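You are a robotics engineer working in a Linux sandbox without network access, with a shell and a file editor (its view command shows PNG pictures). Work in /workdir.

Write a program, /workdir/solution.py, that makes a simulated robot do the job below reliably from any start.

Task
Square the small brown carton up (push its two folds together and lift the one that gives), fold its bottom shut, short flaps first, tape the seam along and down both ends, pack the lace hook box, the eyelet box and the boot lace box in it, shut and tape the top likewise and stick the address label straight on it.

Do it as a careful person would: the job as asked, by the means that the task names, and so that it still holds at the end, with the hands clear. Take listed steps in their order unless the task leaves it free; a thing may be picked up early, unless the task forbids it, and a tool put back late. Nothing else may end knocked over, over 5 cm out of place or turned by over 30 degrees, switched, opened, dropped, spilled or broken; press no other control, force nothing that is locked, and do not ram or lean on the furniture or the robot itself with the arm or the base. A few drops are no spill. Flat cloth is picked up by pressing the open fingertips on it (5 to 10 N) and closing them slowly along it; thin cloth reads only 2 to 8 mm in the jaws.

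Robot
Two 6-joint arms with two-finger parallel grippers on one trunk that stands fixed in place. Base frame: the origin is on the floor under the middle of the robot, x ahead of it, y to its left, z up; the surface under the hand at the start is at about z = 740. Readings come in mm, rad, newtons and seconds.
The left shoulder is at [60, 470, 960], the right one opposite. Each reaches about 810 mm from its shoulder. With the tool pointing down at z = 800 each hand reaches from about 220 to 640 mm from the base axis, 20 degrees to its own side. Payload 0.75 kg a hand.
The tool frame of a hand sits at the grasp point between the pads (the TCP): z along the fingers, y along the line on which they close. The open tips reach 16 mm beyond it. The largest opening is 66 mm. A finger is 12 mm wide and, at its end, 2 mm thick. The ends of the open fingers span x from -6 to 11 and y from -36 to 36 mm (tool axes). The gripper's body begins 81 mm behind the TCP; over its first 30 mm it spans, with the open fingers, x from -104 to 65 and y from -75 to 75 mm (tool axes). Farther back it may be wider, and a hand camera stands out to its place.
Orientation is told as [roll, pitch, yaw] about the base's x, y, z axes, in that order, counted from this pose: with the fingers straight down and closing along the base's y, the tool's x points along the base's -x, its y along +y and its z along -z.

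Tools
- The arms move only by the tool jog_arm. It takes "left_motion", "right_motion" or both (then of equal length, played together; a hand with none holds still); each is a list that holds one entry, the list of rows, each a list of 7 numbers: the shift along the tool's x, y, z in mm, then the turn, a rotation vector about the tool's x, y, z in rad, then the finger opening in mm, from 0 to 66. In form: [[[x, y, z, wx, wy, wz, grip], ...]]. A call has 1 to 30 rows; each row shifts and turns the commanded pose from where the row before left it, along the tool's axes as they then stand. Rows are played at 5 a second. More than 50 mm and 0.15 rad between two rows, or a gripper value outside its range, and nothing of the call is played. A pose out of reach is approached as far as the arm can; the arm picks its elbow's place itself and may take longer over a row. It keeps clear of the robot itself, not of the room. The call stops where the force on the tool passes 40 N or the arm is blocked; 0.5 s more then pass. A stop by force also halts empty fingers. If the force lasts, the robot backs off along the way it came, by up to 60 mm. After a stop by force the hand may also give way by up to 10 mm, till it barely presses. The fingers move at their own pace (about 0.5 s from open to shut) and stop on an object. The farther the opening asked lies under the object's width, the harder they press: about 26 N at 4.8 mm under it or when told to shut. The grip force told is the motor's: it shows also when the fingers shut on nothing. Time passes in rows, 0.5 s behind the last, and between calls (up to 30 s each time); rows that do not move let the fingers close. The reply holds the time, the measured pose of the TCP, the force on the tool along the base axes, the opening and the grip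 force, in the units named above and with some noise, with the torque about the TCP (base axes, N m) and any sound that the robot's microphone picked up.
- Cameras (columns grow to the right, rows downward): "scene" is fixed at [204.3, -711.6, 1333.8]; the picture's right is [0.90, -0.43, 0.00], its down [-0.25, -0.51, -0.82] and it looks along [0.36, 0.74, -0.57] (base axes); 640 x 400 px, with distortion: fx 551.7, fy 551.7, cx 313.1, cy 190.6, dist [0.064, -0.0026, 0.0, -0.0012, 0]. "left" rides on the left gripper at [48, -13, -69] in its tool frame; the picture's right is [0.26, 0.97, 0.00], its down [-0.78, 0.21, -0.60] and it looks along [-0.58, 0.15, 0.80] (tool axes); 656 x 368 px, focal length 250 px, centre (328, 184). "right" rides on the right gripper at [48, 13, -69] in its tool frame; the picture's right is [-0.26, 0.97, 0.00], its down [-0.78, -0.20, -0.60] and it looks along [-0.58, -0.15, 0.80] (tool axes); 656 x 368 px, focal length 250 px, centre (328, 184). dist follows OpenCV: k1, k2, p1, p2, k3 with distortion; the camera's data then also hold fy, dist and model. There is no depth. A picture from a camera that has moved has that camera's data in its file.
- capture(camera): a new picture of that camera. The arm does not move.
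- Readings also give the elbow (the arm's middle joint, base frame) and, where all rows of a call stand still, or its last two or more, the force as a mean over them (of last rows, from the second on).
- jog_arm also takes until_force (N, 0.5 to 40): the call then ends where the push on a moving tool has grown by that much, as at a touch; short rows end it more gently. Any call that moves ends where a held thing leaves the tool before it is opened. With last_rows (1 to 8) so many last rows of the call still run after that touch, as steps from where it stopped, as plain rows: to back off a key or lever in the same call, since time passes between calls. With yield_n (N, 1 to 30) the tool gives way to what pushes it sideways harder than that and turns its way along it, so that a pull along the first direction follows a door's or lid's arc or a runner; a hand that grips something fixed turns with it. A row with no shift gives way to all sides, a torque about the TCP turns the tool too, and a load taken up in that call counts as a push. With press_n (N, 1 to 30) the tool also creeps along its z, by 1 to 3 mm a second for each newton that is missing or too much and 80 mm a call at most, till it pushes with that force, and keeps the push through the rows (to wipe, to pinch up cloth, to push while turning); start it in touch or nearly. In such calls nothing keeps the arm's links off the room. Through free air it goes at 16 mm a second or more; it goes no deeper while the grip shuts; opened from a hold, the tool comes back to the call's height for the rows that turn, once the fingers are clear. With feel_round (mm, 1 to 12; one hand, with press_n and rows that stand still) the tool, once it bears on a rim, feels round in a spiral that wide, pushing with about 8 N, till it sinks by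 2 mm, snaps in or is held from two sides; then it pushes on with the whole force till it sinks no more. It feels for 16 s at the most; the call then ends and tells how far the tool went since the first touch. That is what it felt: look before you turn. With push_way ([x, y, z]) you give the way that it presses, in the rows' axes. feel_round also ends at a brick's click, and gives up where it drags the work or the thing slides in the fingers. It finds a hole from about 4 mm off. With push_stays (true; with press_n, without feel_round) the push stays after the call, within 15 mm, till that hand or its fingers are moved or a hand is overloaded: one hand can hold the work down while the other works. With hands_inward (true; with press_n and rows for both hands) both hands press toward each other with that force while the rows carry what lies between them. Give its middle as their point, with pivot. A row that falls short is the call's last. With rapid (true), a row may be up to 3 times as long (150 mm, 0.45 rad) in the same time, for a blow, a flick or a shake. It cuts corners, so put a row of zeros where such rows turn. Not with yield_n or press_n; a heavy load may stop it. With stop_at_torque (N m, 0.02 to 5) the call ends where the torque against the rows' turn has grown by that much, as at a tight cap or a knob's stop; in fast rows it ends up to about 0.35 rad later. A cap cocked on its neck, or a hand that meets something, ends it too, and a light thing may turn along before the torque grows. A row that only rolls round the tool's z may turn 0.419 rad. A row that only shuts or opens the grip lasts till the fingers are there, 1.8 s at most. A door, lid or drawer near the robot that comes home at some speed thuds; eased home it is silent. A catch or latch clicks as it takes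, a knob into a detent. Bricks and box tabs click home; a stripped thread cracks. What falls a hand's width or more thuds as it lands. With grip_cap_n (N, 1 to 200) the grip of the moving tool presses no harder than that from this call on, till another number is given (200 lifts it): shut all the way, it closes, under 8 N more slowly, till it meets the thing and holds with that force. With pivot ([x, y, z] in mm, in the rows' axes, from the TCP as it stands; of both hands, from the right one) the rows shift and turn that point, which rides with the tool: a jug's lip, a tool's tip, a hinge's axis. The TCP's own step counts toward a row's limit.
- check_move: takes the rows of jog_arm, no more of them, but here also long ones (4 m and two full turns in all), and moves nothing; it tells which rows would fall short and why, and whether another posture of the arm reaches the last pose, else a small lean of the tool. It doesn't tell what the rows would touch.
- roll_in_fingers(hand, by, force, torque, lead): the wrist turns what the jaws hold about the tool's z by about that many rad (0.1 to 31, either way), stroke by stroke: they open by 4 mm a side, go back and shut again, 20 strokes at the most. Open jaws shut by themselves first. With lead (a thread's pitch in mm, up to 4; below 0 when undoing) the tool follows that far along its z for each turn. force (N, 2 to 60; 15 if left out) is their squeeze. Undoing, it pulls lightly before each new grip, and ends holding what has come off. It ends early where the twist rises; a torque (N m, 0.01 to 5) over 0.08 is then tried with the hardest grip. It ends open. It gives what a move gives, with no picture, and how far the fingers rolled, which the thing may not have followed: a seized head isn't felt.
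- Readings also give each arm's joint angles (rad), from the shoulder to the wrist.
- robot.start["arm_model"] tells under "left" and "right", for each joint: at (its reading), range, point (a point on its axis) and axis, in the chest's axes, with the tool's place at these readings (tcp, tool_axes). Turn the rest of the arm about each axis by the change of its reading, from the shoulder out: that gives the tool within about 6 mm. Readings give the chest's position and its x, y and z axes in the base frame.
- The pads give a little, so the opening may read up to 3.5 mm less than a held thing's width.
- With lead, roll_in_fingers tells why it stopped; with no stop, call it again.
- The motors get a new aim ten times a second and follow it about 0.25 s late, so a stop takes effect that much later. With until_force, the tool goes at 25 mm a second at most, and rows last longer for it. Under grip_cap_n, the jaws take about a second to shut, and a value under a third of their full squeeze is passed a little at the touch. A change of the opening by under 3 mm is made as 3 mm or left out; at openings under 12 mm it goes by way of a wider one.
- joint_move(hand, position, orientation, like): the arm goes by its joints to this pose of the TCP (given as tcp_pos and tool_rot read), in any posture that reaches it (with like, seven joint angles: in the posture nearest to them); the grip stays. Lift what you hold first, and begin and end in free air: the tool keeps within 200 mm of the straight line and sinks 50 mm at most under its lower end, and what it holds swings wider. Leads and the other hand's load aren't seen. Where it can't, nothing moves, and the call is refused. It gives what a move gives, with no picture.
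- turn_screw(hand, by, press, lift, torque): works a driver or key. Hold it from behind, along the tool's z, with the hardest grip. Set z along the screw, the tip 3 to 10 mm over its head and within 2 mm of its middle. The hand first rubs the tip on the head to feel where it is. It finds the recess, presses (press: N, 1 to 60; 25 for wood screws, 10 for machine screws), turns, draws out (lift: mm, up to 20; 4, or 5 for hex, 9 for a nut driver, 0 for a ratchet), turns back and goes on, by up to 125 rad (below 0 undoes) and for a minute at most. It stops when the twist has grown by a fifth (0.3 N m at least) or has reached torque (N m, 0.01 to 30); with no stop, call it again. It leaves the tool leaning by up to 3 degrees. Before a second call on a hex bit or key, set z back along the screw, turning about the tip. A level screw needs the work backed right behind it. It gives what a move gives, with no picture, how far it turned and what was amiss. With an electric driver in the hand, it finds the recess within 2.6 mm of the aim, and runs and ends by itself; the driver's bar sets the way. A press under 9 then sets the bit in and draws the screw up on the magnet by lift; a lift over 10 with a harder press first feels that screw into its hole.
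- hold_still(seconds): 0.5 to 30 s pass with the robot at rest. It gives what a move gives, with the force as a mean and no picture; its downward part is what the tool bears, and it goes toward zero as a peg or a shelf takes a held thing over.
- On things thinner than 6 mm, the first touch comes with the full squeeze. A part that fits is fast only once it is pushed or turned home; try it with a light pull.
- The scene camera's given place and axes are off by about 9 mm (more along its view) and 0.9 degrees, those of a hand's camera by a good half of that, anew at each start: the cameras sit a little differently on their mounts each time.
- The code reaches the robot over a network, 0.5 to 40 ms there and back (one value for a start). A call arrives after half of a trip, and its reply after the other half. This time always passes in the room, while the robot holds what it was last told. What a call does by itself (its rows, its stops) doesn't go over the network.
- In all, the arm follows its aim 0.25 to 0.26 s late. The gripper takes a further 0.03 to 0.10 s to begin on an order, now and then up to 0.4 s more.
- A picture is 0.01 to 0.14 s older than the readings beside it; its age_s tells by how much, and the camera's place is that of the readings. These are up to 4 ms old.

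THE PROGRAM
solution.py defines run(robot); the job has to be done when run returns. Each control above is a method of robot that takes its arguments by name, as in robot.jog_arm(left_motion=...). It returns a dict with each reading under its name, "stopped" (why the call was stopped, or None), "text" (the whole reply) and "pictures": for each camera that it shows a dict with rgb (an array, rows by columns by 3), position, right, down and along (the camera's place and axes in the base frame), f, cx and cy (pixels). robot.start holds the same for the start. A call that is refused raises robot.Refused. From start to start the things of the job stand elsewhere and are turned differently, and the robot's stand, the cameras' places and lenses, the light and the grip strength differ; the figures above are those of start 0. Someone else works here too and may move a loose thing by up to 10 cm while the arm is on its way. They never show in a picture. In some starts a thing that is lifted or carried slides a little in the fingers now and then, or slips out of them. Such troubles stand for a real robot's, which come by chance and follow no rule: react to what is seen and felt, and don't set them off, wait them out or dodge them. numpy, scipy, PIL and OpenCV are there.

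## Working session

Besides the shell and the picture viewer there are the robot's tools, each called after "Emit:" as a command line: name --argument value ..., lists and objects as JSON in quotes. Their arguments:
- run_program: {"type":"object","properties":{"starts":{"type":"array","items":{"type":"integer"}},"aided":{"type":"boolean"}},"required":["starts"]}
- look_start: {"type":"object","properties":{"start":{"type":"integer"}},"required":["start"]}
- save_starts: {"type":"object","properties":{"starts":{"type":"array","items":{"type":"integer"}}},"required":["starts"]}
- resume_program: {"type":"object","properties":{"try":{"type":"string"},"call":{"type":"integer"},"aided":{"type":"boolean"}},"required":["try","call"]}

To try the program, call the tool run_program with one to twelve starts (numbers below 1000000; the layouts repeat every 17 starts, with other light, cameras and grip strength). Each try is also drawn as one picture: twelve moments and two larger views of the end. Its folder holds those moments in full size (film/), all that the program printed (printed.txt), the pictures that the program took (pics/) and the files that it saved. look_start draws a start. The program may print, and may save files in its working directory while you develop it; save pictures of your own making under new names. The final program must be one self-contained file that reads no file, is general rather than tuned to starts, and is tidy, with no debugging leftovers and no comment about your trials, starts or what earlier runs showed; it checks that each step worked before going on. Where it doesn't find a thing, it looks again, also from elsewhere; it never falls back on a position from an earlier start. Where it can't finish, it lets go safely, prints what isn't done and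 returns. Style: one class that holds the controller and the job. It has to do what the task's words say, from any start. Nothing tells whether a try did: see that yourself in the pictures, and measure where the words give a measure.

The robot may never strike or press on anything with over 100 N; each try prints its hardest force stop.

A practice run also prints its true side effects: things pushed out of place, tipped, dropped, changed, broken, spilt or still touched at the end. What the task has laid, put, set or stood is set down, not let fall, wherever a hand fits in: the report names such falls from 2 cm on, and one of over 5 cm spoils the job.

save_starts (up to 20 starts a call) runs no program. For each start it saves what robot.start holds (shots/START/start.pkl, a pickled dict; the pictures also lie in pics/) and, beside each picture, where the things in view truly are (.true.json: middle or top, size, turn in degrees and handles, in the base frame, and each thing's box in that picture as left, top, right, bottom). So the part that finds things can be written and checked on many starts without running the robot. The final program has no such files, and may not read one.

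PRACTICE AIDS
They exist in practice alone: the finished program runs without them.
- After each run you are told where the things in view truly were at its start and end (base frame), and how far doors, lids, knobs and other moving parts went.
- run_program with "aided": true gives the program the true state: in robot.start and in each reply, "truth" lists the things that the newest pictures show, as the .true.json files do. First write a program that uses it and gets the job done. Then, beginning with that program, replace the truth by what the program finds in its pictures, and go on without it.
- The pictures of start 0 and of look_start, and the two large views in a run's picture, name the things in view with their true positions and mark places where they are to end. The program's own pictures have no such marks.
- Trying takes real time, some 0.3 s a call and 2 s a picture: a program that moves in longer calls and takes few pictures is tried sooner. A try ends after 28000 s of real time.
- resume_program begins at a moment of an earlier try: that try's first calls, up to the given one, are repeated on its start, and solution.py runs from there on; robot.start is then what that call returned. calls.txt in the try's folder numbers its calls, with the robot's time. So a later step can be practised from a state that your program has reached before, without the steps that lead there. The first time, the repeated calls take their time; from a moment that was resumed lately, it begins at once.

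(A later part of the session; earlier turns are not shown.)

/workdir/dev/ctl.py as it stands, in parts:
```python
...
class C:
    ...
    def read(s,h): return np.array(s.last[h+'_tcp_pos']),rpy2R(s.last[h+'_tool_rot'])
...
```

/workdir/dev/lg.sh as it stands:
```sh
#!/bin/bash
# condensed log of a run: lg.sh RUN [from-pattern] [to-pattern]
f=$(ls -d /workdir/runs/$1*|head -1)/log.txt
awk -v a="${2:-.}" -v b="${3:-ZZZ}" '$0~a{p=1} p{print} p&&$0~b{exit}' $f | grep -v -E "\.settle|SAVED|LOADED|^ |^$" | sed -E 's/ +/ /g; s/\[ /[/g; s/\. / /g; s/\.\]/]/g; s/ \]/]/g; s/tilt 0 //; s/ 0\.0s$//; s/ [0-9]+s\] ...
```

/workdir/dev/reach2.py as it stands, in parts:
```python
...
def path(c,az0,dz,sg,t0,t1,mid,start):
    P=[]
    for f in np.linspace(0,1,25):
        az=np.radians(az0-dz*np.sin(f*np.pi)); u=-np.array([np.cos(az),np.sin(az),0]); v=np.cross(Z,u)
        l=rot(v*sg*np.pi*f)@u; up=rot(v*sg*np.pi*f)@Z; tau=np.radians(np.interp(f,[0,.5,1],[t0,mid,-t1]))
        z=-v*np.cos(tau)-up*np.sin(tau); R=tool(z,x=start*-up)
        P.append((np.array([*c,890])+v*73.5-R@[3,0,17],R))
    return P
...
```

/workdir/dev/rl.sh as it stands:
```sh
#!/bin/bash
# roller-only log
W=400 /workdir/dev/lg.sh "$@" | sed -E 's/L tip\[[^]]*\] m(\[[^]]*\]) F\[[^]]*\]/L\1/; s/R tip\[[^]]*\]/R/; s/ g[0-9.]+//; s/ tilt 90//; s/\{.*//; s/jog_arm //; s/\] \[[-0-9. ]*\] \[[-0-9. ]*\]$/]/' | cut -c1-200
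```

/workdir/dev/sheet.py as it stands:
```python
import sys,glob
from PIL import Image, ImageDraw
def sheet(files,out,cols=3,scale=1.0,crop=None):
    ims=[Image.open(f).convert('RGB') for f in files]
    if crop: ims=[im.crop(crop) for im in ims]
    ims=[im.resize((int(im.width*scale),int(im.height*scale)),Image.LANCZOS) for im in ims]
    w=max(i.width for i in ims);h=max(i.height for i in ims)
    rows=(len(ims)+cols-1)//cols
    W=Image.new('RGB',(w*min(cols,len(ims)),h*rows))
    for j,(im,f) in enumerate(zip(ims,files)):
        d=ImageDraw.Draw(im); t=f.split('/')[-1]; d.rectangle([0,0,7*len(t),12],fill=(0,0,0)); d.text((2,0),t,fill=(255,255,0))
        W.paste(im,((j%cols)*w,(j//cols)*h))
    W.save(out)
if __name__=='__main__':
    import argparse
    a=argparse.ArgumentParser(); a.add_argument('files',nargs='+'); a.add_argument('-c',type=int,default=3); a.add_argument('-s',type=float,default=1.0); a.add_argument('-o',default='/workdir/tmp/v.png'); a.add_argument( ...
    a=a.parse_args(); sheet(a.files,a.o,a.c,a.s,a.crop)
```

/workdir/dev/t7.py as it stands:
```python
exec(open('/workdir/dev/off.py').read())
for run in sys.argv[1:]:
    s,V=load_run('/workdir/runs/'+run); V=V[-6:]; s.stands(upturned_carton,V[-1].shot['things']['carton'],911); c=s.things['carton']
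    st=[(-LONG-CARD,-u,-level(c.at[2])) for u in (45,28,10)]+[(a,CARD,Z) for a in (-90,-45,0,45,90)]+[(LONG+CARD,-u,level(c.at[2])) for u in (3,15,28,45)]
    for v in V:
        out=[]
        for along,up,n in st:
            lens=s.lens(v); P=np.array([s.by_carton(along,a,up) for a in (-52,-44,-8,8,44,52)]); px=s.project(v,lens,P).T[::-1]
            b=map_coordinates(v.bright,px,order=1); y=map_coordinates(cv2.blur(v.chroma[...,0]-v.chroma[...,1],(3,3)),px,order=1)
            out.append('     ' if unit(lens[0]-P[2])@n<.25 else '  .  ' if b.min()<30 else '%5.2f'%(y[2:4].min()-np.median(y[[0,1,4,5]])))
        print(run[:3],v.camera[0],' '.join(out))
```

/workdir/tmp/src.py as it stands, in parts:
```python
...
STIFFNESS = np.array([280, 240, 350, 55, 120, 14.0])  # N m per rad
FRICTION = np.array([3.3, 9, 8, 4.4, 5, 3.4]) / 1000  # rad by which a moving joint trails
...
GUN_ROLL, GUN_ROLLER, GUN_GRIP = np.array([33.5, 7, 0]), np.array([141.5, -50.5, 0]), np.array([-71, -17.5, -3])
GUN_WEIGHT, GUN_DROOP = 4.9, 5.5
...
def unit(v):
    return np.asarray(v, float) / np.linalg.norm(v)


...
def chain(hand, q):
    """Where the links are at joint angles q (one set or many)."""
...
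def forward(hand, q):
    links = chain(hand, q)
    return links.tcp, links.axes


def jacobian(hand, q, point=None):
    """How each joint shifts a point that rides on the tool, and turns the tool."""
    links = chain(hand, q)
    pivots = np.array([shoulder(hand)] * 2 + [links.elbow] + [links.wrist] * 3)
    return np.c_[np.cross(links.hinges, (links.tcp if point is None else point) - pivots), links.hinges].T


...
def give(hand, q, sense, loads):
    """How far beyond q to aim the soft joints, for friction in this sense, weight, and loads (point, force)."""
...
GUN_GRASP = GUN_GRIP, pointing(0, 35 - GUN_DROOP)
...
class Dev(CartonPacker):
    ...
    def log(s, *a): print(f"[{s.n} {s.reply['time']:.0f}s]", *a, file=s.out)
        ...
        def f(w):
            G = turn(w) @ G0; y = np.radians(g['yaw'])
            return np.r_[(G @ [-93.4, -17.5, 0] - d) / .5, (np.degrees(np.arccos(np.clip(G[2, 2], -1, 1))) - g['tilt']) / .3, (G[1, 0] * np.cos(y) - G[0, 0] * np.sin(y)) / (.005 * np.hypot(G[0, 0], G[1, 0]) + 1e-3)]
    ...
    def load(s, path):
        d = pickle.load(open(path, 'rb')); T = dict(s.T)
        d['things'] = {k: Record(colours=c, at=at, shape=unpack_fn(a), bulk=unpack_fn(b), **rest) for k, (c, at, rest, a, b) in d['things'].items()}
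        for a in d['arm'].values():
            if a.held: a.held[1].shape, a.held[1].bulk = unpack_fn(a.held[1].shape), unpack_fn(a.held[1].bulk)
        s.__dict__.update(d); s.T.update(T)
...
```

```bash
cd /workdir; grep -E '^\[(55[1-9]|56[0-9]|681|682|70[0-9]) ' runs/085_start1/log.txt | grep -v settle | sed -E 's/ +/ /g; s/(left|right|front|back)B.: [0-9]+,? ?//g' | cut -c1-300 | head -40; dev/rl.sh 085_start1 '^.7[0-9][0-9] ' 'TROUBLE.*cover' | sed -E 's/ axle\[[^]]*\]//; s/ F\[[^]]*\]//; s/\.[a-z_]*:[0-9]*//' | cut -c1-170 | head -60
```

```text
[551 1022s] .pick:1531 L tip[333.7 100.8 762.2] m[-0.3 2.8 2.2] F[0 -3 5] 
[555 1026s] .fingers:469 L tip[335.2 96.7 759.5] m[1.2 -1.3 -0.5] F[2 -4 4] 
[555 1026s] TROUBLE pack2 the fingers missed the boot lace box @pack>pass_on>pick
[556 1027s] .fingers:469 R tip[382.1 -471.2 1099.5] m[0.9 -1.2 -0.2] F[0 1 -3] 
[561 1038s] .fingers:469 R tip[380.4 -472.4 1099.1] m[-0.7 -2.4 -0.6] F[6 1 4] 
[681 1257s] .shut_long_flaps:1296 L tip[296.8 -183.2 892 ] m[-8.9 -2.1 5.3] F[-9 23 4] R tip[416.3 -199.3 896.9] m[9.6 -3.7 9.7] F[21 3 0] TRUE [ 367.3 -178.8 792. ] 53.0 tilt 90 W 88.6 {''''leftT': 92, 'frontT': 25, 'backT': 20, ''rightT': 89}
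[682 1260s] .shut_long_flaps:1298 L tip[269.6 -156.3 894.5] m[-2.7 -0.4 1 ] F[ 2 -21 -4] w50.6 g0.0 R tip[441.9 -220 900.5] m[2.1 0.6 7.1] F[-18 -5 -1] TRUE [ 367.3 -178.8 792. ] 53.0 tilt 90 W 88.6 {''''leftT': 92, 'frontT': 9, 'backT': 7, ''rightT': 89}
[682 1260s] TROUBLE tape2 a long flap catches on a short one @shut_and_tape>shut_long_flaps
[702 1301s] measure carton [101, 102, 103] from [ 363.5 -178.1 52.9 91.8 3.1 90. 0.9 90. ] to [ 363.3 -177.5 52.7 91.4 8.3 90. 9.9 90. ] sup 0.88 sh 0.93 TRUE [ 367.3 -178.8 792. ] 53.0 tilt 90 W 88.6 {''''leftT': 92, 'frontT': 9, 'backT': 7, ''rightT': 89}
[702 1301s] ===== tape2
[706 1306s] measure tape gun [104, 105] from [ 465.5 -484.5 11.6 769. ] to [ 465.8 -484.5 11.6 769. ] sup 0.81 sh 0.95 TRUE [466.0, -488.0, 769.0] 11.0 tilt 0
[706 1306s] choose right 0 room 9 [ 16. 41. 60. 36. 106. -125.] 0.0s
[708 1314s] choose left 0 room 34 [ 83. 37. 71. -54. 45. 76.] 0.0s
[702] measure carton [101, 102, 103] from [363.5 -178.1 52.9 91.8 3.1 90 0.9 90] to [363.3 -177.5 52.7 91.4 8.3 90 9.9 90] sup 0.88 sh 0.93 TRUE [367.3 -178.8 792] 53.0 W
[702] ===== tape2
[706] measure tape gun [104, 105] from [465.5 -484.5 11.6 769] to [465.8 -484.5 11.6 769] sup 0.81 sh 0.95 TRUE [466.0, -488.0, 769.0] 11.0 tilt 0
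[706] choose right 0 room 9 [16 41 60 36 106 -125]
[708] choose left 0 room 34 [83 37 71 -54 45 76]
[710]  L[2.4 3.1 0.8] w50.6 R m[-1.7 0.1 -5.1] 
[714]  L[-10.8 -2.2 1.5] w50.6 R m[8.9 -5.7 5.9] TRUE [367.3 -178.8 792] 53.0 W 88.6 
[715]  L[-4.9 -1.5 -1.3] w50.6 R m[5.3 -2.3 10.4] TRUE [367.3 -178.8 792] 53.0 W 88.6 
[716]  L[-3 -1.9 -3.2] w50.6 R m[2.4 2 8.3] TRUE [367.3 -178.8 792] 53.0 W 88.6 
[717]  L[-1.7 -6.4 11.9] w50.6 R m[4 0 6.7] TRUE [369 -181.8 792] 54.0 W 88.6 
[718]  L[1.2 -4.6 11.2] w50.6 TRUE [369 -181.8 792] 54.0 W 88.6 
[719]  L[-2.5 -4.6 7.9] w50.6 
[720]  L[-1.9 -3.2 0.8] w50.6 TRUE [369 -181.8 792] 54.0 W 88.6 
[724] measure carton [106, 107] from [363.3 -177.5 52.7 91.4 90 90 90 90] to [363.5 -181.8 54.5 89 90 90 90 90] sup 0.80 sh 0.98 TRUE [369 -181.8 792] 54.0 W 88.6 
[724] choose right (35,) room 11 [-29 9 158 -49 -46 12]
[728] measure tape gun [108] from [465.8 -484.5 11.6 769] to [463.2 -485.2 11.3 769] sup 0.66 sh 0.93 TRUE [466.0, -488.0, 769.0] 11.0 tilt 0
[729]  L[-1.5 -2.5 0.5] w50.6 R m[0.9 1.4 -1.7] TRUE [369 -181.8 792] 54.0 W 88.6 
[733]  L[-1.4 -2.4 0.4] w50.6 R m[-3.1 -0.8 -1.4] 
[737]  L[-1.4 -2.3 0.4] w50.6 R m[2.5 -0.6 2.9] w22.0 g33.6 
[738]  L[-1.3 -2.3 0.5] w50.6 R m[-0.5 -0.8 3.2] w21.8 g32.6 ROLLER[-121.4 -389.1 1] turned[-0.7 -1.9 0.2] 
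[738] choose right (82, 42) room 16 [34 30 51 34 93 68]
[742]  L[-1.4 -2.1 0.4] w50.6 R m[0 0.9 1] w21.8 g32.9 ROLLER[127.2 -3.6 -40] turned[-1.4 -1.6 0.6] 
[743]  L[-1.4 -2.1 0.4] w50.6 R m[0.6 1.8 -1.2] w21.6 g33.0 ROLLER[115.4 -3.9 -43.2] turned[-3.5 -1.4 0] 
[744]  L[-1.4 -2.1 0.4] w50.6 R m[1.5 3.4 -1] w21.8 g33.2 ROLLER[115.3 -3.6 -42.4] turned[-1.6 -1.6 0.5] 
[745]  L[-1.4 -2.1 0.4] w50.6 R m[3.5 4.9 1.9] w21.8 g33.4 ROLLER[115.8 -2.4 -39.5] turned[0.3 -1.5 0.8] 
[746]  L[-1.5 -2.1 0.5] w50.6 R m[4.1 6 1.5] w21.8 g33.0 ROLLER[117.2 -4.2 -38.6] turned[-2.2 -1.6 1.5] 
[747]  L[-1.5 -2.1 0.5] w50.6 R m[4.9 7.3 1.6] w21.8 g33.0 ROLLER[114.9 -2.4 -37.4] turned[-0.6 -1.5 1.4] 
[748] !! [heard: rip]
[748]  L[-1.5 -2.1 0.5] w50.6 R m[5.6 7.8 1.8] w21.8 g32.9 ROLLER[115.9 -3.6 -37.6] turned[-1.9 -1.5 2.3] 
[749] !! [heard: rip]
[749]  L[-1.5 -2.1 0.5] w50.6 R m[-0 5.9 -3.6] w22.2 g32.9 ROLLER[116.2 1.7 -7.3] turned[-1.8 -1.1 4.8] 
[750]  L[-1.5 -2.1 0.5] w50.6 R m[0.8 0.5 -0.9] w21.8 g33.1 ROLLER[119.5 -1.4 -4] turned[-0.1 -1 1.8] 
[751]  L[-1.5 -2.1 0.5] w50.6 R m[-0.3 1.5 -2.6] w21.8 g33.2 ROLLER[117.5 -0.2 22.4] turned[0 -1.1 1.1] 
[752]  L[-1.5 -2.1 0.5] w50.6 R m[3.6 0.1 -0.5] w21.8 g32.5 ROLLER[82 -2.7 24.6] turned[-0.2 -0.8 1.1] 
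[753] !! [heard: rip]
[753]  L[-3.5 -2.9 0.5] w50.6 R m[-0.2 -6.4 -6.4] w21.8 g32.9 ROLLER[74.8 -3.9 10.4] turned[-0.5 -0.8 1.2] 
[754]  L[-4.8 -3.6 -3.4] w50.6 R m[-0.2 -5.8 -6.3] w21.8 g33.2 ROLLER[74.8 -3.9 10.4] turned[-0.5 -0.8 1.1] 
[755]  L[-1.5 -2.6 -3.9] w50.6 R m[-0.5 -5.7 -6.3] w21.8 g33.3 ROLLER[74.8 -3.9 10.4] turned[-0.4 -0.8 1.1] TRUE [369 -181.8 792] 54.0 W 88.6 
[756]  L[-4.1 -1.9 -2.7] w50.6 R m[-0.2 -5.6 -6.3] w21.8 g33.1 ROLLER[74.8 -3.9 10.4] turned[-0.4 -0.8 1] 
[757]  L[-1.8 -0.8 -4.1] w50.6 R m[-0.3 -5.6 -6.3] w21.8 g33.7 ROLLER[75.6 -3.7 10.5] turned[0.3 -0.9 1.3] 
[758]  L[1.2 0.9 1.3] w50.6 R m[-0.1 -5.7 -6.2] w21.8 g32.8 ROLLER[76.2 -4.5 10.5] turned[0.3 -0.9 1.3] TRUE [368 -181.8 792] 54.0 W 88.6 
[759] !! [heard: rip, rip, rip]
[759]  L[0.9 0.4 1.1] w50.6 R m[-2.7 -5 -6.9] w21.8 g33.0 ROLLER[-26.6 -3.7 11] turned[-0.7 -1 1.6] 
[760] !! [heard: rip, rip]
[760]  L[0.9 0.4 1.1] w50.6 R m[-6.4 -6.2 -8.9] w21.8 g32.7 ROLLER[-96.4 -4 10.8] turned[-1.1 -1.2 2.1] 
[761]  L[0.9 0.4 1.2] w50.6 R m[1.8 2.3 1.7] w21.8 g33.1 ROLLER[-93.1 -4.7 22.5] turned[-0.3 -1.2 0.8] 
[762]  L[0.9 0.1 1.3] w50.6 R m[3.1 1.4 -0] w21.8 g32.8 ROLLER[-122.2 -5.1 18.7] turned[-0.2 -0.8 0.7] TRUE [368 -181.8 792] 54.0 W 88.6 
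[763]  L[0.9 0.1 1.3] w50.6 R m[0.1 1.8 1.2] w21.8 g33.4 ROLLER[-123.8 -3.2 -14.5] turned[-0.9 -1 0.5] 
[764]  L[0.9 0.1 1.3] w50.6 R m[11.2 9.7 12.8] w22.0 g33.4 ROLLER[-113.7 -6.3 -15.1] turned[-1.2 -0.5 -2.6] 
[765]  L[0.9 0 1.3] w50.6 R m[13.8 9.5 12.3] w22.2 g33.2 ROLLER[-114.7 -8.2 -49] turned[-2.2 -0.1 -3.6] 
[766] !! [heard: snap]
[766]  L[0.9 0 1.2] w50.6 R m[13.7 10.2 10.6] w22.2 g33.2 ROLLER[-115.5 -7.2 -49.4] turned[-0.8 -0.1 -3.5] 
[767]  L[0.9 0 1.3] w50.6 R m[5.8 2.6 3] w22.2 g33.3 ROLLER[-146.1 -5.7 -55.9] turned[-2.3 0 -3.5] 
[768]  L[0.9 -0.1 1.3] w50.6 R m[1 1.5 0.2] w22.2 g32.6 ROLLER[-152.2 -2.4 36.1] turned[-1.1 -0.1 -4.1] 
[769]  L[0.9 2.5 -9.5] w50.6 ROLLER[-151.9 -1.5 37.3] turned[-1.3 0.1 -3.8] TRUE [369 -181.8 792] 54.0 W 88.6 
[774]  R m[0.6 0.6 0.3] w22.0 ROLLER[-122.9 -395.2 -68.9] turned[0.9 3.8 -1.7] 
[775]  R m[1.2 0.5 -0.3] w22.0 ROLLER[-121.5 -395.6 -76.8] turned[1.9 3.3 -1.4] 
[776]  R m[0.8 0.8 0.7] w22.0 ROLLER[-121.6 -395.9 -76.2] turned[-2.4 3.3 -1.5] 
[777]  R m[2 1.6 4.7] w22.0 ROLLER[-120.6 -396.7 -74.6] turned[-2 2.7 -1.5] 
[778]  R m[3.2 0.9 6.1] w22.0 ROLLER[-120.1 -397.5 -76.5] turned[-0.9 2.4 -1.5] 
```

```bash
cd /workdir; grep -E 'measure carton' runs/085_start1/log.txt | tail -8 | sed -E 's/ +/ /g' | cut -c1-150; ls runs/085_start1/pics | tail -40 | tr '\n' ' '; python3 dev/t7.py 085_start1 2>&1 | tail -30
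```

```text
[668 1233s] measure carton [96, 97, 98] from [ 353.1 -191. 53. 92.8 1.7 90. 1.7 90. ] to [ 363.5 -178.1 52.9 91.8 3.1 90. 0.9 90. ] sup 0.87 sh 0.93 T
[702 1301s] measure carton [101, 102, 103] from [ 363.5 -178.1 52.9 91.8 3.1 90. 0.9 90. ] to [ 363.3 -177.5 52.7 91.4 8.3 90. 9.9 90. ] sup 0.88 sh 0
[724 1342s] measure carton [106, 107] from [ 363.3 -177.5 52.7 91.4 90. 90. 90. 90. ] to [ 363.5 -181.8 54.5 89. 90. 90. 90. 90. ] sup 0.80 sh 0.98 TR
[793 1452s] measure carton [109, 110, 111] from [ 361.6 -184.5 54.5 89. 90. 90. 90. 90. ] to [ 362.7 -179.1 55.3 89.8 90. 90. 90. 86. ] sup 0.76 sh 0.
[812 1485s] measure carton [112, 113, 114] from [ 362.7 -179.1 55.3 89.8 90. 90. 90. 86. ] to [ 364. -179.2 54.2 91.1 90. 90. 90. 86.6] sup 0.92 sh 0.
[890 1610s] measure carton [118, 119, 120] from [ 359.5 -185.4 54.2 91.1 90. 90. 90. 86.6] to [ 362.7 -178.8 55.4 89.7 90. 90. 90. 86.5] sup 0.76 sh 0
[909 1644s] measure carton [121, 122, 123] from [ 362.7 -178.8 55.4 89.7 90. 90. 90. 86.5] to [ 364.2 -179.2 54.2 90.9 90. 90. 90. 87.3] sup 0.91 sh 0
[997 1790s] measure carton [127, 128, 129] from [ 364.2 -179.2 54.2 90.9 90. 90. 90. 87.3] to [ 364.3 -179.2 54.1 91.1 90. 90. 90. 86.9] sup 0.92 sh 0
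770_scene.json 770_scene.png 774_right.json 774_right.png 835_right.json 835_right.png 838_left.json 838_left.png 840_scene.json 840_scene.png 854_right.json 854_right.png 857_left.json 857_left.png 859_scene.json 859_scene.png 861_right.json 861_right.png 863_scene.json 863_scene.png 870_right.json 870_right.png 933_right.json 933_right.png 936_left.json 936_left.png 938_scene.json 938_scene.png 952_right.json 952_right.png 955_left.json 955_left.png 957_scene.json 957_scene.png 959_right.json 959_right.png 961_scene.json 961_scene.png 968_right.json 968_right.png 085 r   .     .     .     .     .     .     .     .                          
085 s                   -0.01 -0.27 -0.27 -0.29 -0.29                        
085 r   .     .     .                                                        
085 r   .    0.69  0.56  0.31  0.33  0.30  0.01 -0.04                        
085 l                     .   -0.71 -1.12 -0.29 -0.32                        
085 s                   -0.01 -0.27 -0.27 -0.29 -0.29                        
```

```bash
cd /workdir; python3 dev/sheet.py runs/085_start1/pics/835_right.png runs/085_start1/pics/838_left.png runs/085_start1/pics/840_scene.png runs/085_start1/pics/933_right.png -c 2 -s 1.2
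```

```text
(no output)
```

View /workdir/tmp/v.png

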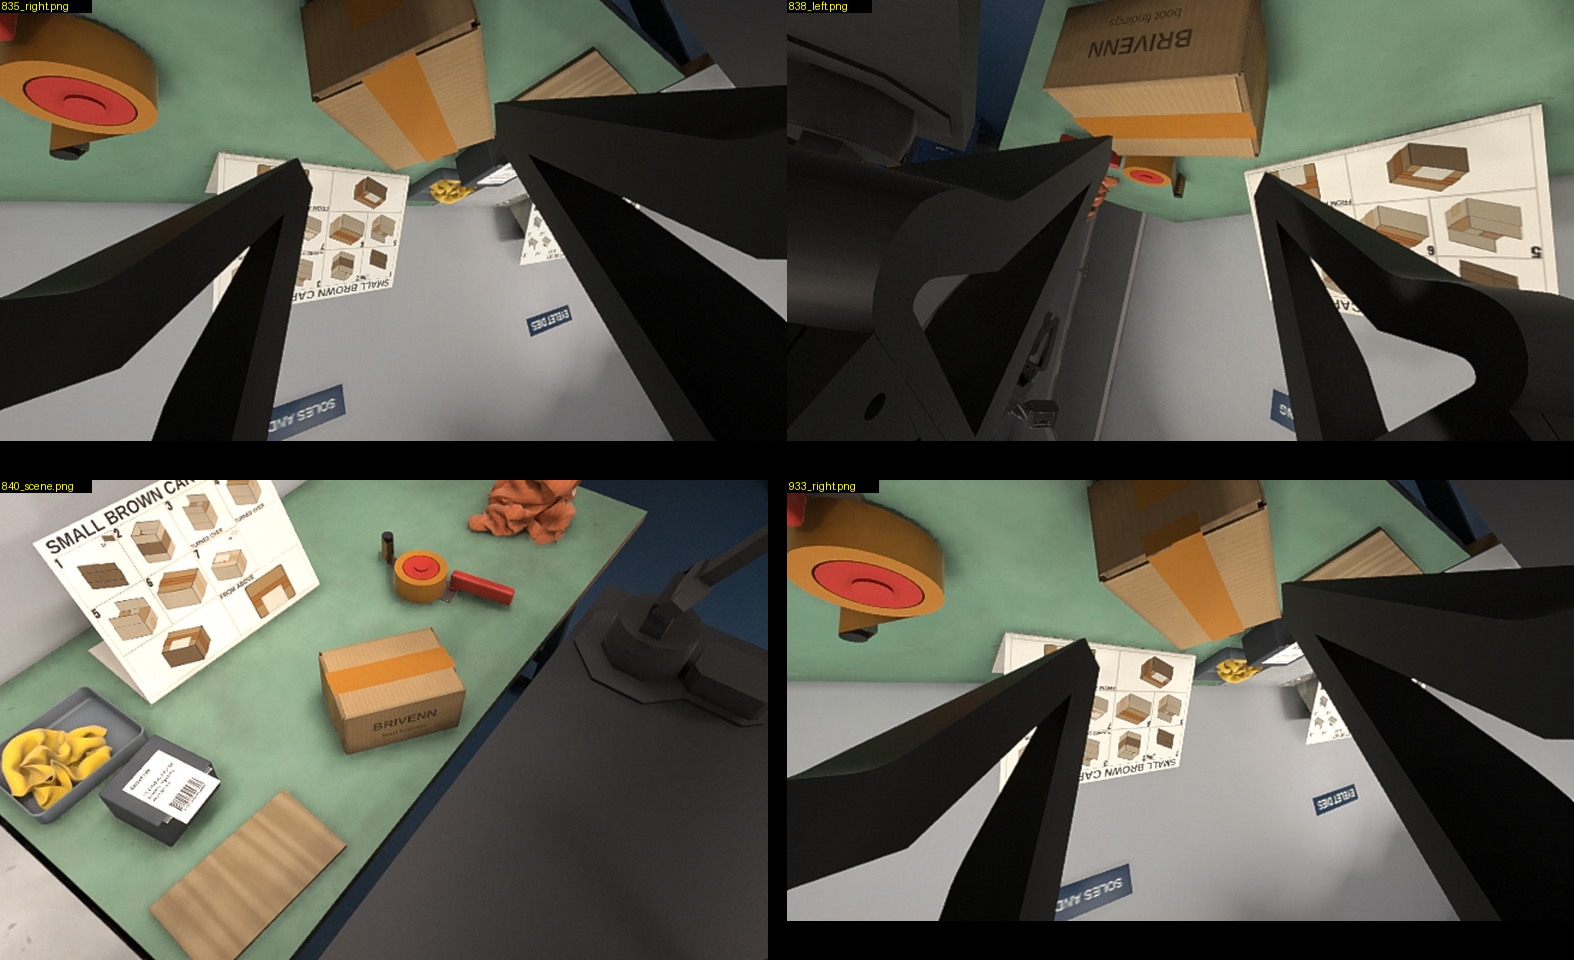

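```bash
cd /workdir; for r in 084_start5 085_start1 085_start8; do echo "== $r"; grep -E 'ROLLER|heard' runs/$r/log.txt | awk '/ROLLER\[ *-(8[0-9]|9[0-9]|1[0-3][0-9])\./ && !/ROLLER\[[^ ]* +-?[0-9][0-9][0-9]/ {p=1; print; next} /heard/{if(p)print; next} {p=0}' | sed -E 's/ +/ /g; s/\[ /[/g; s/L tip[^R]*R tip\[[^]]*\]//; s/R tip\[[^]]*\]//; s/\.[a-z_]*:[0-9]*//; s/ [0-9]+s\]/]/; s/TRUE.*//; s/ g[0-9.]+//; s/jog_arm//; s/\] \[.*//' | cut -c1-150; done
```

```text
== 084_start5
[329]   m[-4.7 -4.5 -9.3] F[4 5 8] w22.0 ROLLER[-87.5 -1 10.5] turned[-0.6 0.3 3.1] axle[0.8 -0 ] 
[330]   m[0 1.3 -0.2] F[6 6 2] w21.7 ROLLER[-92.8 1.4 18.3] turned[-0.2 0.1 0.3] axle[1.2 0 ] 
[331]   m[0.5 2.8 2.5] F[5 2 2] w21.7 ROLLER[-119.8 1.6 19.7] turned[-0 0 0.5] axle[1 0] 
[332]   m[3.9 3.8 4.6] F[2 -2 2] w21.7 ROLLER[-116.1 0.6 -13 ] turned[-0.1 0.1 0.3] axle[0.8 -0 ] 
[333] !!  ['heard: rip'
[334]   m[7.4 5.1 9.1] F[-9 -5 -0] w22.2 ROLLER[-115.3 2.2 -19.3] turned[-0 0.9 -2.5] axle[1.9 -0 ] 
[335] !!  ['heard: rip'
[336]   m[8.8 6.8 13.4] F[2 -5 2] w22.3 ROLLER[-115.9 1.6 -49.9] turned[-0.7 0.7 -3.7] axle[2.7 1 ] 
[337] !!  ['heard: snap'
[338]   m[10.6 6.3 9.9] F[-9 -7 -7] w22.5 ROLLER[-121.2 -0.7 -54.6] turned[-0.8 0.3 -5.3] axle[2.3 1 ] 
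== 085_start1
[359]   m[-1.5 -6.4 -13 ] F[5 5 9] w22.0 ROLLER[-85.4 -9.1 11.1] turned[-0.9 -1.6 3.9] axle[-1.4 1.9] 
[360]   m[1.6 -1.2 -3.9] F[4 7 2] w21.8 ROLLER[-92.1 -6.1 18.9] turned[-1 -1.5 1.1] axle[-0.7 1.9] 
[361]   m[1.2 0.3 -2.5] F[4 4 4] w21.8 ROLLER[-119.4 -2.4 19.2] turned[-0.1 -1.3 1.3] axle[-1 1] 
[362]   m[4.9 -1.6 -0.2] F[4 4 3] w21.8 ROLLER[-116.6 -4.8 -13.2] turned[-0.4 -0.9 1.4] axle[-0.9 1 ] 
[363]   m[9.7 -1.5 2.9] F[-9 -6 2] w22.0 ROLLER[-116.3 -8.3 -20.9] turned[-0 -1.2 -1.7] axle[-1 2] 
[364] !!  ['heard: rip, rip'
[364]   m[9.5 1.8 5.5] F[2 1 4] w22.0 ROLLER[-115.5 -5.4 -51 ] turned[-1.2 -0.9 -2.4] axle[0.7 3 ] 
[365] !!  ['heard: snap'
[365]   m[11.3 0.4 3.4] F[-7 -7 -10] w22.0 ROLLER[-117.5 -7.8 -54.7] turned[-0.6 -0.9 -2.9] axle[1 3] 
[760]   m[-6.4 -6.2 -8.9] F[10 1 4] w21.8 ROLLER[-96.4 -4 10.8] turned[-1.1 -1.2 2.1] axle[-0.3 0.9] 
[761]   m[1.8 2.3 1.7] F[12 0 -2] w21.8 ROLLER[-93.1 -4.7 22.5] turned[-0.3 -1.2 0.8] axle[-0.2 1 ] 
[762]   m[3.1 1.4 -0 ] F[10 -2 -2] w21.8 ROLLER[-122.2 -5.1 18.7] turned[-0.2 -0.8 0.7] axle[-0.1 1 ] 
[763]   m[0.1 1.8 1.2] F[2 -0 2] w21.8 ROLLER[-123.8 -3.2 -14.5] turned[-0.9 -1 0.5] axle[0.3 1.1] 
[764]   m[11.2 9.7 12.8] F[-2 -7 3] w22.0 ROLLER[-113.7 -6.3 -15.1] turned[-1.2 -0.5 -2.6] axle[1 2] 
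[765]   m[13.8 9.5 12.3] F[-2 -5 2] w22.2 ROLLER[-114.7 -8.2 -49 ] turned[-2.2 -0.1 -3.6] axle[2.1 3.1] 
[766] !!  ['heard: snap'
[766]   m[13.7 10.2 10.6] F[-2 -5 -11] w22.2 ROLLER[-115.5 -7.2 -49.4] turned[-0.8 -0.1 -3.5] axle[1.3 2 ] 
[857]   m[-8.5 -16.2 -11.9] F[10 1 -3] w21.8 ROLLER[-110.7 -7.2 5.5] turned[-1.1 -1.5 1.2] axle[-1.2 -0 ] 
[858]   m[7.3 -0.3 8.4] F[12 -1 -2] w21.8 ROLLER[-94.4 -8.7 29.2] turned[-0.7 -1.1 0.7] axle[0.1 1 ] 
[859]   m[7 -2 8.4] F[10 -2 -2] w21.8 ROLLER[-124.8 -11.3 26.9] turned[0.5 -1.8 0.6] axle[-1.4 1 ] 
[860]   m[7.8 -2.6 6.8] F[0 -2 2] w21.8 ROLLER[-125.5 -12.3 -8.4] turned[-0.4 -1.7 0.5] axle[-1 1] 
[861] !!  ['heard: rip'
[861]   m[16.4 5.6 17.7] F[-2 -7 4] w22.0 ROLLER[-114.4 -12 -8.3] turned[-1 -0.8 -1.9] axle[0.6 2 ] 
[862]   m[17.7 6.6 17.4] F[-0 -3 3] w22.0 ROLLER[-113.6 -11.4 -41.3] turned[-0.9 -0.7 -2.3] axle[0.6 2 ] 
[863] !!  ['heard: snap'
[863]   m[19.3 9.2 17.6] F[-3 -6 -9] w22.2 ROLLER[-115.3 -10.8 -42.4] turned[-0.9 -0.3 -3.6] axle[1.3 2 ] 
== 085_start8
[357]   m[-4.2 -6.2 -6.5] F[6 6 6] w22.3 ROLLER[-84.3 -0.3 9.7] turned[-0.5 0.3 2.9] axle[0.1 0 ] 
[358]   m[1.3 1.3 5 ] F[7 6 1] w21.8 ROLLER[-87.6 2.3 19 ] turned[-0.3 0.1 0 ] axle[0.8 -0 ] 
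[359]   m[2.6 1.9 6.9] F[7 2 2] w21.8 ROLLER[-114.5 2.3 18.1] turned[0.4 -0.1 -0.2] axle[0.1 0 ] 
[360]   m[2.5 1.6 7 ] F[6 -0 3] w21.8 ROLLER[-116.6 0.5 -16.4] turned[0.6 -0.4 -0.6] axle[-0.1 -0 ] 
[361]   m[9.7 5.4 15.9] F[-9 -0 0] w22.8 ROLLER[-116.8 3.7 -22.9] turned[-1 1.1 -5.4] axle[2.5 1.1] 
[362] !!  ['heard: snap, rip'
[363]   m[12 7.2 15.9] F[-11 -9 -7] w23.1 ROLLER[-119.5 2.1 -55.1] turned[0.9 0.4 -6.6] axle[0.8 -0 ] 
[521]   m[-1.6 0.7 -1.3] F[6 -1 3] w21.8 ROLLER[-92.8 8 10.8] turned[0.2 1.1 -0.2] axle[0.6 -1.1] 
[522]   m[0.4 0.1 0.7] F[6 2 2] w21.8 ROLLER[-119.4 6.7 11.7] turned[0 1.2 0 ] axle[0.8 -1 ] 
[523]   m[0.4 1.1 3.1] F[6 2 3] w21.8 ROLLER[-121.5 7.1 -21.9] turned[0.1 1 -1 ] axle[0.8 -1 ] 
[524]   m[8.4 4.4 11.4] F[-9 -6 0] w22.4 ROLLER[-117.4 6.5 -26.8] turned[-0.1 1.2 -4.6] axle[1.6 0.1] 
[525]   m[8.3 5.1 12.7] F[5 -2 5] w22.4 ROLLER[-118.6 7.2 -58.3] turned[-0.2 1.5 -5.1] axle[2 0] 
[526] !!  ['heard: snap'
[526]   m[11.6 4.3 10.7] F[-10 -5 -9] w22.8 ROLLER[-120.1 4.5 -60 ] turned[0 1.2 -5.6] axle[1.3 0.1] 
[620]   m[-1.2 -0 -3.1] F[6 0 4] w21.8 ROLLER[-93.3 13.8 10.6] turned[0.2 2.6 -0.3] axle[1.8 -2 ] 
[621]   m[-0.9 2.3 -0.2] F[6 2 2] w21.8 ROLLER[-120.4 14.1 11.5] turned[-0.2 2.4 -0.5] axle[2.2 -2 ] 
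[622]   m[2.3 1.6 2.9] F[8 3 2] w21.8 ROLLER[-119.3 12.5 -20.1] turned[-0.2 2.6 -0.8] axle[1.9 -2.1] 
[623]   m[7.2 3.4 7.9] F[-8 -6 -2] w22.3 ROLLER[-118.6 11 -26.8] turned[0.2 2.6 -4.2] axle[2.7 -1.1] 
[624]   m[9.1 5.8 13.1] F[6 3 2] w22.4 ROLLER[-117.1 11.6 -55.6] turned[-1.4 2.7 -4.9] axle[3.8 -0 ] 
[625] !!  ['heard: snap'
[625]   m[10.1 5.2 10.1] F[-11 -4 -10] w22.8 ROLLER[-119.6 10.9 -57.6] turned[-0.3 2.5 -5.2] axle[2.5 -1 ] 
```

```bash
cd /workdir; python3 - <<'E'
import cv2,numpy as np
d='runs/085_start1/pics/'
import os
fs=[f for f in sorted(os.listdir(d),key=lambda f:int(f.split('_')[0])) if f.endswith('png')]
print(' '.join(f[:-4] for f in fs[52:]))
def crop(f,x0,y0,x1,y1,s,g=1.8):
    im=cv2.imread(d+f)[y0:y1,x0:x1].astype(float); im=255*(im/255)**(1/g)
    return cv2.resize(im.astype(np.uint8),None,fx=s,fy=s,interpolation=cv2.INTER_CUBIC)
a=[crop(f,240,0,430,150,3) for f in ('835_right.png','933_right.png','952_right.png')]
cv2.imwrite('tmp/v.png',np.hstack(a))
E
ls runs/085_start1/ runs/085_start1/film
```

```text
303_left 306_right 308_scene 311_right 334_right 337_left 339_scene 342_right 344_scene 361_right 362_scene 366_right 368_right 432_right 435_left 437_scene 458_right 464_left 466_scene 469_right 485_right 488_left 490_scene 493_right 495_scene 497_left 517_right 541_right 544_right 546_scene 548_left 566_right 585_right 588_right 590_scene 592_left 612_right 615_left 617_scene 619_right 621_scene 623_left 625_left 651_right 673_right 689_right 691_scene 708_left 712_right 714_scene 717_right 719_scene 743_right 746_left 748_scene 750_right 752_scene 769_right 770_scene 774_right 835_right 838_left 840_scene 854_right 857_left 859_scene 861_right 863_scene 870_right 933_right 936_left 938_scene 952_right 955_left 957_scene 959_right 961_scene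 968_right 1041_right 1044_left 1046_scene
runs/085_start1/:
calls.txt
film
film.png
log.txt
pics
printed.txt
shots.pkl
solution.py
trace.pkl

runs/085_start1/film:
00_0s.png
01_75s.png
02_219s.png
03_398s.png
04_628s.png
05_779s.png
06_1014s.png
07_1238s.png
08_1413s.png
09_1489s.png
10_1648s.png
11_1790s.png
```

View /workdir/tmp/v.png

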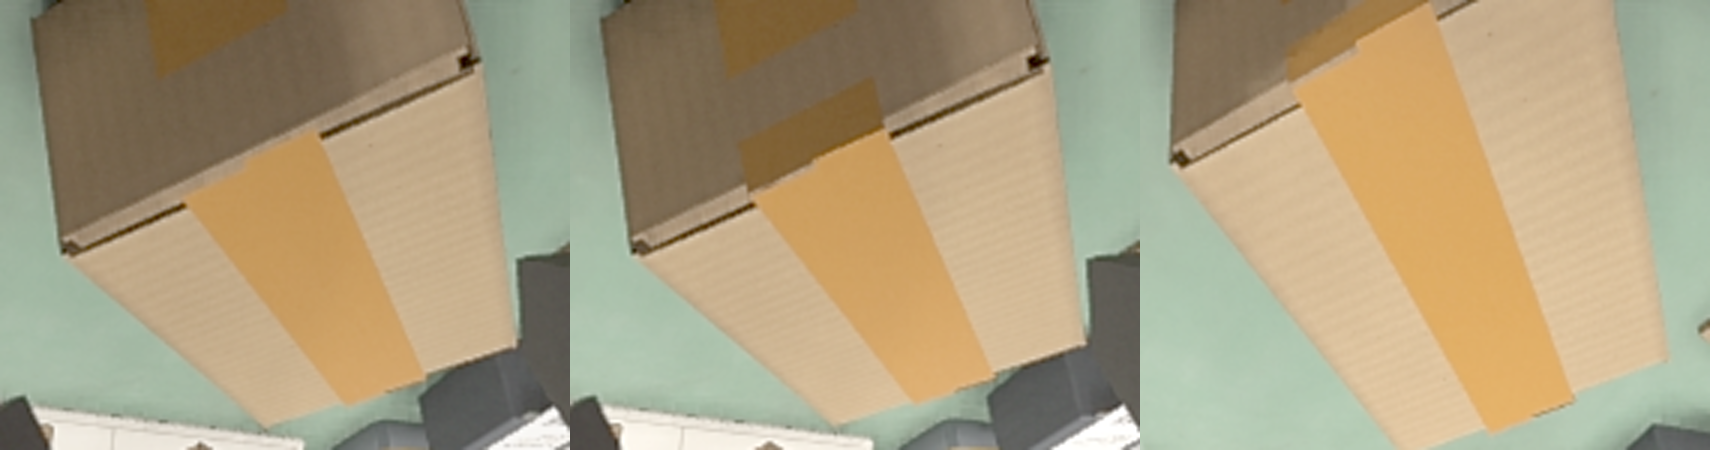

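```bash
cd /workdir; cat > dev/t11.py <<'E'
import sys,re,pickle,glob,numpy as np
sys.path.insert(0,'/workdir/dev')
src=''.join(open(f).read() for f in sorted(glob.glob('/workdir/src/[1-8]*.py'))); exec(src)
np.set_printoptions(precision=1,suppress=True,linewidth=200)
for r in sys.argv[1:]:
    d=glob.glob('/workdir/runs/'+r+'*')[0]; tr=pickle.load(open(d+'/trace.pkl','rb')); sh=pickle.load(open(d+'/shots.pkl','rb'))
    off=sh[-1]['off']['right']; T={t['n']:t for t in tr if t['h']=='right'}; heard=''; print('==',r); last=None
    for line in open(d+'/log.txt'):
        if 'heard' in line: heard+=re.search(r'heard: ([a-z, ]*)',line).group(1)+' '
        m=re.search(r'^\[(\d+) .*ROLLER\[([^]]*)\] turned\[([^]]*)\]',line)
        if not m: continue
        n=int(m.group(1)); ro=np.array(m.group(2).split(),float); tu=np.array(m.group(3).split(),float)
        if n in T and abs(ro[1])<30 and abs(ro[0])<135:
            t=T[n]; q=t['q']+off; G=forward('right',q)[1]@GUN_GRASP[1].T; p=np.degrees(np.arctan2(-G[2,0],G[2,1]))
            tip=(GUN_ROLLER-GUN_GRIP)@GUN_GRASP[1]; loads=[((GUN_ROLL-GUN_GRIP)@GUN_GRASP[1],GUN_WEIGHT*Z)]
            e=t['cmd']-t['q']-give('right',q,t['sense'],loads); L=chain('right',q); J=jacobian('right',q,L.tcp+L.axes@tip)[:3]
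            W=1/(FRICTION*STIFFNESS); F=np.linalg.lstsq((J.T/1000)*W[:,None],e*STIFFNESS*W,rcond=None)[0]
            u=unit(G[:,0]*[1,1,0]) if p<75 else unit(G[:,1]*[1,1,0]); w=re.findall(r' w([\d.]+)',line)[-1]
            print(n,ro,f'hand pitch {p:.1f} true {p-tu[2]:.1f} w {w} Fest along {F@u:.1f} z {F[2]:.1f} ff {t["push"]@u:.0f} {t["push"][2]:.0f}',heard)
        heard=''
E
python3 dev/t11.py 084_start5 085_start1 085_start8 | awk '/==/ || $2 ~ /^\[ *-1[0-3]/ || /rip|snap/'
```

```text
== 084_start5
310 [116.5   0.9 -43.5] hand pitch 82.4 true 80.2 w 21.9 Fest along -3.8 z 0.6 ff 0 0 rip 
311 [116.1   5.8  -9.5] hand pitch 80.5 true 77.7 w 22.0 Fest along -4.0 z 1.4 ff 0 0 rip 
315 [78.9  3.9 10.4] hand pitch 68.5 true 67.8 w 21.7 Fest along 0.6 z -13.9 ff 0 -13 rip 
327 [-19.4  -0.9  10.5] hand pitch 56.0 true 53.8 w 21.9 Fest along -0.4 z -10.2 ff 0 -13 rip, rip, rip 
329 [-87.5  -1.   10.5] hand pitch 47.5 true 44.4 w 22.0 Fest along -1.5 z -6.8 ff 0 -13 rip, rip 
331 [-119.8    1.6   19.7] hand pitch 41.4 true 40.9 w 21.7 Fest along -5.2 z 5.8 ff 0 0 
332 [-116.1    0.6  -13. ] hand pitch 41.0 true 40.7 w 21.7 Fest along -14.0 z 15.4 ff 0 0 
334 [-115.3    2.2  -19.3] hand pitch 39.9 true 42.4 w 22.2 Fest along 0.5 z 3.9 ff 9 0 rip 
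336 [-115.9    1.6  -49.9] hand pitch 39.3 true 43.0 w 22.3 Fest along 1.9 z 1.2 ff 9 0 rip 
338 [-121.2   -0.7  -54.6] hand pitch 48.6 true 53.9 w 22.5 Fest along -0.9 z 5.1 ff 8 0 snap 
== 085_start1
== 085_start8
345 [116.9   4.3 -33.9] hand pitch 84.1 true 79.2 w 22.4 Fest along -3.1 z -1.2 ff 0 0 rip 
346 [112.5   4.9   0.3] hand pitch 81.9 true 77.0 w 22.8 Fest along -2.7 z -1.9 ff 0 0 rip 
350 [80.8  1.7 10.3] hand pitch 68.6 true 68.7 w 21.8 Fest along 0.9 z -12.0 ff 0 -13 rip 
356 [-17.4  -2.1  10. ] hand pitch 56.3 true 54.5 w 21.9 Fest along 0.6 z -9.5 ff 0 -13 rip, rip, rip 
357 [-84.3  -0.3   9.7] hand pitch 47.9 true 45.0 w 22.3 Fest along -1.1 z -5.5 ff 0 -13 rip, rip 
359 [-114.5    2.3   18.1] hand pitch 41.2 true 41.4 w 21.8 Fest along -7.0 z 7.0 ff 0 0 
360 [-116.6    0.5  -16.4] hand pitch 41.1 true 41.7 w 21.8 Fest along 2.8 z -7.3 ff 0 0 
361 [-116.8    3.7  -22.9] hand pitch 39.3 true 44.7 w 22.8 Fest along -1.7 z 4.7 ff 9 0 
362 [-116.     4.5  -55.2] hand pitch 39.1 true 44.9 w 23.0 Fest along -2.6 z 2.0 ff 9 0 snap, rip 
363 [-119.5    2.1  -55.1] hand pitch 47.9 true 54.5 w 23.1 Fest along -0.4 z 1.2 ff 8 0 snap 
508 [116.3   0.5 -43.7] hand pitch 84.6 true 79.8 w 22.4 Fest along -2.8 z -2.9 ff 0 0 rip 
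509 [114.7   1.  -15.5] hand pitch 82.8 true 77.7 w 22.6 Fest along -3.9 z 0.9 ff 0 0 rip 
513 [82.8  4.  10.5] hand pitch 68.0 true 67.5 w 21.8 Fest along 0.4 z -16.4 ff 0 -13 rip 
519 [-5.4  3.  10.9] hand pitch 56.5 true 50.8 w 22.8 Fest along -1.3 z -7.6 ff 0 -13 rip, rip, rip 
520 [-76.6   4.4  10.8] hand pitch 48.2 true 42.4 w 22.8 Fest along -3.6 z -3.7 ff 0 -13 rip, rip 
521 [-92.8   8.   10.8] hand pitch 44.7 true 44.9 w 21.8 Fest along -1.4 z 3.4 ff 0 0 rip 
522 [-119.4    6.7   11.7] hand pitch 42.5 true 42.5 w 21.8 Fest along -0.5 z -1.5 ff 0 0 
523 [-121.5    7.1  -21.9] hand pitch 42.0 true 43.0 w 21.8 Fest along 3.1 z -8.1 ff 0 0 
524 [-117.4    6.5  -26.8] hand pitch 39.9 true 44.5 w 22.4 Fest along 1.8 z 1.6 ff 9 0 
525 [-118.6    7.2  -58.3] hand pitch 39.9 true 45.0 w 22.4 Fest along 2.0 z 0.7 ff 9 0 
526 [-120.1    4.5  -60. ] hand pitch 48.8 true 54.4 w 22.8 Fest along 2.2 z 1.4 ff 8 0 snap 
607 [115.5  13.7 -42.6] hand pitch 83.9 true 79.7 w 22.4 Fest along -3.9 z -1.1 ff 0 0 rip 
608 [116.7  13.1 -13.6] hand pitch 82.2 true 76.8 w 22.6 Fest along -4.3 z 3.3 ff 0 0 rip 
612 [80.4 12.4 11.5] hand pitch 68.2 true 68.2 w 21.8 Fest along 0.2 z -15.0 ff 0 -13 rip 
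618 [-6.9 10.  10.6] hand pitch 56.9 true 51.4 w 22.8 Fest along -1.3 z -7.5 ff 0 -13 rip, rip, rip 
619 [-78.1  11.   10.6] hand pitch 48.3 true 42.7 w 22.8 Fest along -3.7 z -5.3 ff 0 -13 rip, rip 
621 [-120.4   14.1   11.5] hand pitch 42.3 true 42.8 w 21.8 Fest along -2.0 z -0.1 ff 0 0 
622 [-119.3   12.5  -20.1] hand pitch 41.7 true 42.5 w 21.8 Fest along 2.6 z -7.3 ff 0 0 
623 [-118.6   11.   -26.8] hand pitch 40.4 true 44.6 w 22.3 Fest along 2.2 z -2.0 ff 9 0 
624 [-117.1   11.6  -55.6] hand pitch 39.6 true 44.5 w 22.4 Fest along 3.4 z -3.5 ff 9 0 
625 [-119.6   10.9  -57.6] hand pitch 48.6 true 53.8 w 22.8 Fest along 3.2 z -1.6 ff 8 0 snap 
```

```bash
cd /workdir; cat dev/j4.py dev/j5.py dev/b.sh; cat tmp/stop; grep -h "grasp_force\|g3[0-9]\.\|g2[0-9]\." runs/085_start8/log.txt | grep ROLLER | head -3 | grep -o ' g[0-9.]*'; grep -h ROLLER runs/084_start5/log.txt | head -3 | grep -o ' g[0-9.]*'
```

```text
def gun1(s):
    s.move(5, 4, left=s.holding(-58, -2, 0, -35, 20)); s.fetch_gun()
def run1(s):
    s.start_tape(); s.watch = 1; s.finish_tape(); s.watch = 0
def look(s):
    s.return_gun(); s.park('left'); s.inspect('carton', 'right', 'left', dip=35); c = s.things['carton']
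    s.peek('right', s.by_carton(0, 0), c.at[2], 75, 280); s.peek('right', s.by_carton(-LONG, 0, -25), c.at[2] + 30, 30, 230); s.park('right')
    s.peek('left', s.by_carton(LONG, 0, -25), c.at[2] + 210, 35, 230); s.park('left')
def steps(s):
    return [('gun1', None), ('run1', lambda: run1(s)), ('tape1', lambda: look(s))]
def go(s, tag, *st, step=4, rows=3):
    s.heard = ''; s.move(step, rows, right=s.rolling(*st))
    import re
    print(tag, re.search(r'ROLLER(\[.*?\])', s.roller()).group(1), 'tw', s.roller().split('turned')[1].split(']')[0].split()[-1], 'w', s.width('right'), s.heard.replace('heard: ', '').upper(), end=' | ', file=s.res); return s.heard
def trial(s, zl, uf, p, extra=4, mode=0):
    print('\nTRIAL', zl, uf, p, extra, mode, file=s.res); pitch = 80; c = s.things['carton']; along = level(c.at[2])
    s.move(right=s.rolling(WALL + 30, 30, 72)); s.move(12, right=s.rolling(WALL + 12, -47, pitch)); s.settle('right'); w = s.width('right'); s.heard = ''
    for depth in range(6, 43, 3):
        s.move(3, 2, right=s.rolling(WALL - depth, depth / 4 - 48, pitch + 1 + depth / 5))
        if 'rip' in s.heard: break
    print('depth', depth, end=' ', file=s.res); depth += extra
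    go(s, 'wall', WALL - depth, -25, pitch + depth / 5 - 1, step=6); go(s, 'wall', WALL - depth, zl, pitch + depth / 5 - 2)
    if mode == 0:
        go(s, 'off', WALL + 3, zl, 78); go(s, 'up', WALL + 3, 17, 74, step=8); go(s, 'over', uf, 17, p, step=8)
    else:
        for z, d in ((0, 0), (4, 3), (7, 6), (10, 8)): go(s, 'c', WALL - depth - d, z, 80 - z / 2)
    go(s, 'down', uf, 12, p, 0, 13); go(s, 'on', uf - 8, 12, p, 0, 13)
    for z in (12, 60, 100, 140): 
        if 'snap' in go(s, 'lift', uf + z / 4, z, 60, step=15): break
    print(s.true_of(c)[:40], file=s.res)
def exp(s):
    s.res = open('res.txt', 'w', buffering=1)
    for a in ((-12, 85, 67), (-12, 85, 58), (-2, 85, 67), (-22, 95, 62), (-6, 92, 68, 4, 1)): trial(s, *a)
def steps(s): return [('gun1', None), ('exp', lambda: exp(s))]
#!/bin/bash
# build a dev solution: src + harness + job file
cd /workdir; cat src/[1-8]*.py dev/harness.py "$@" > solution.py; python3 -c "import ast;ast.parse(open('solution.py').read())"
none
 g25.5
 g24.8
 g25.2
 g32.2
 g32.3
 g32.6
```

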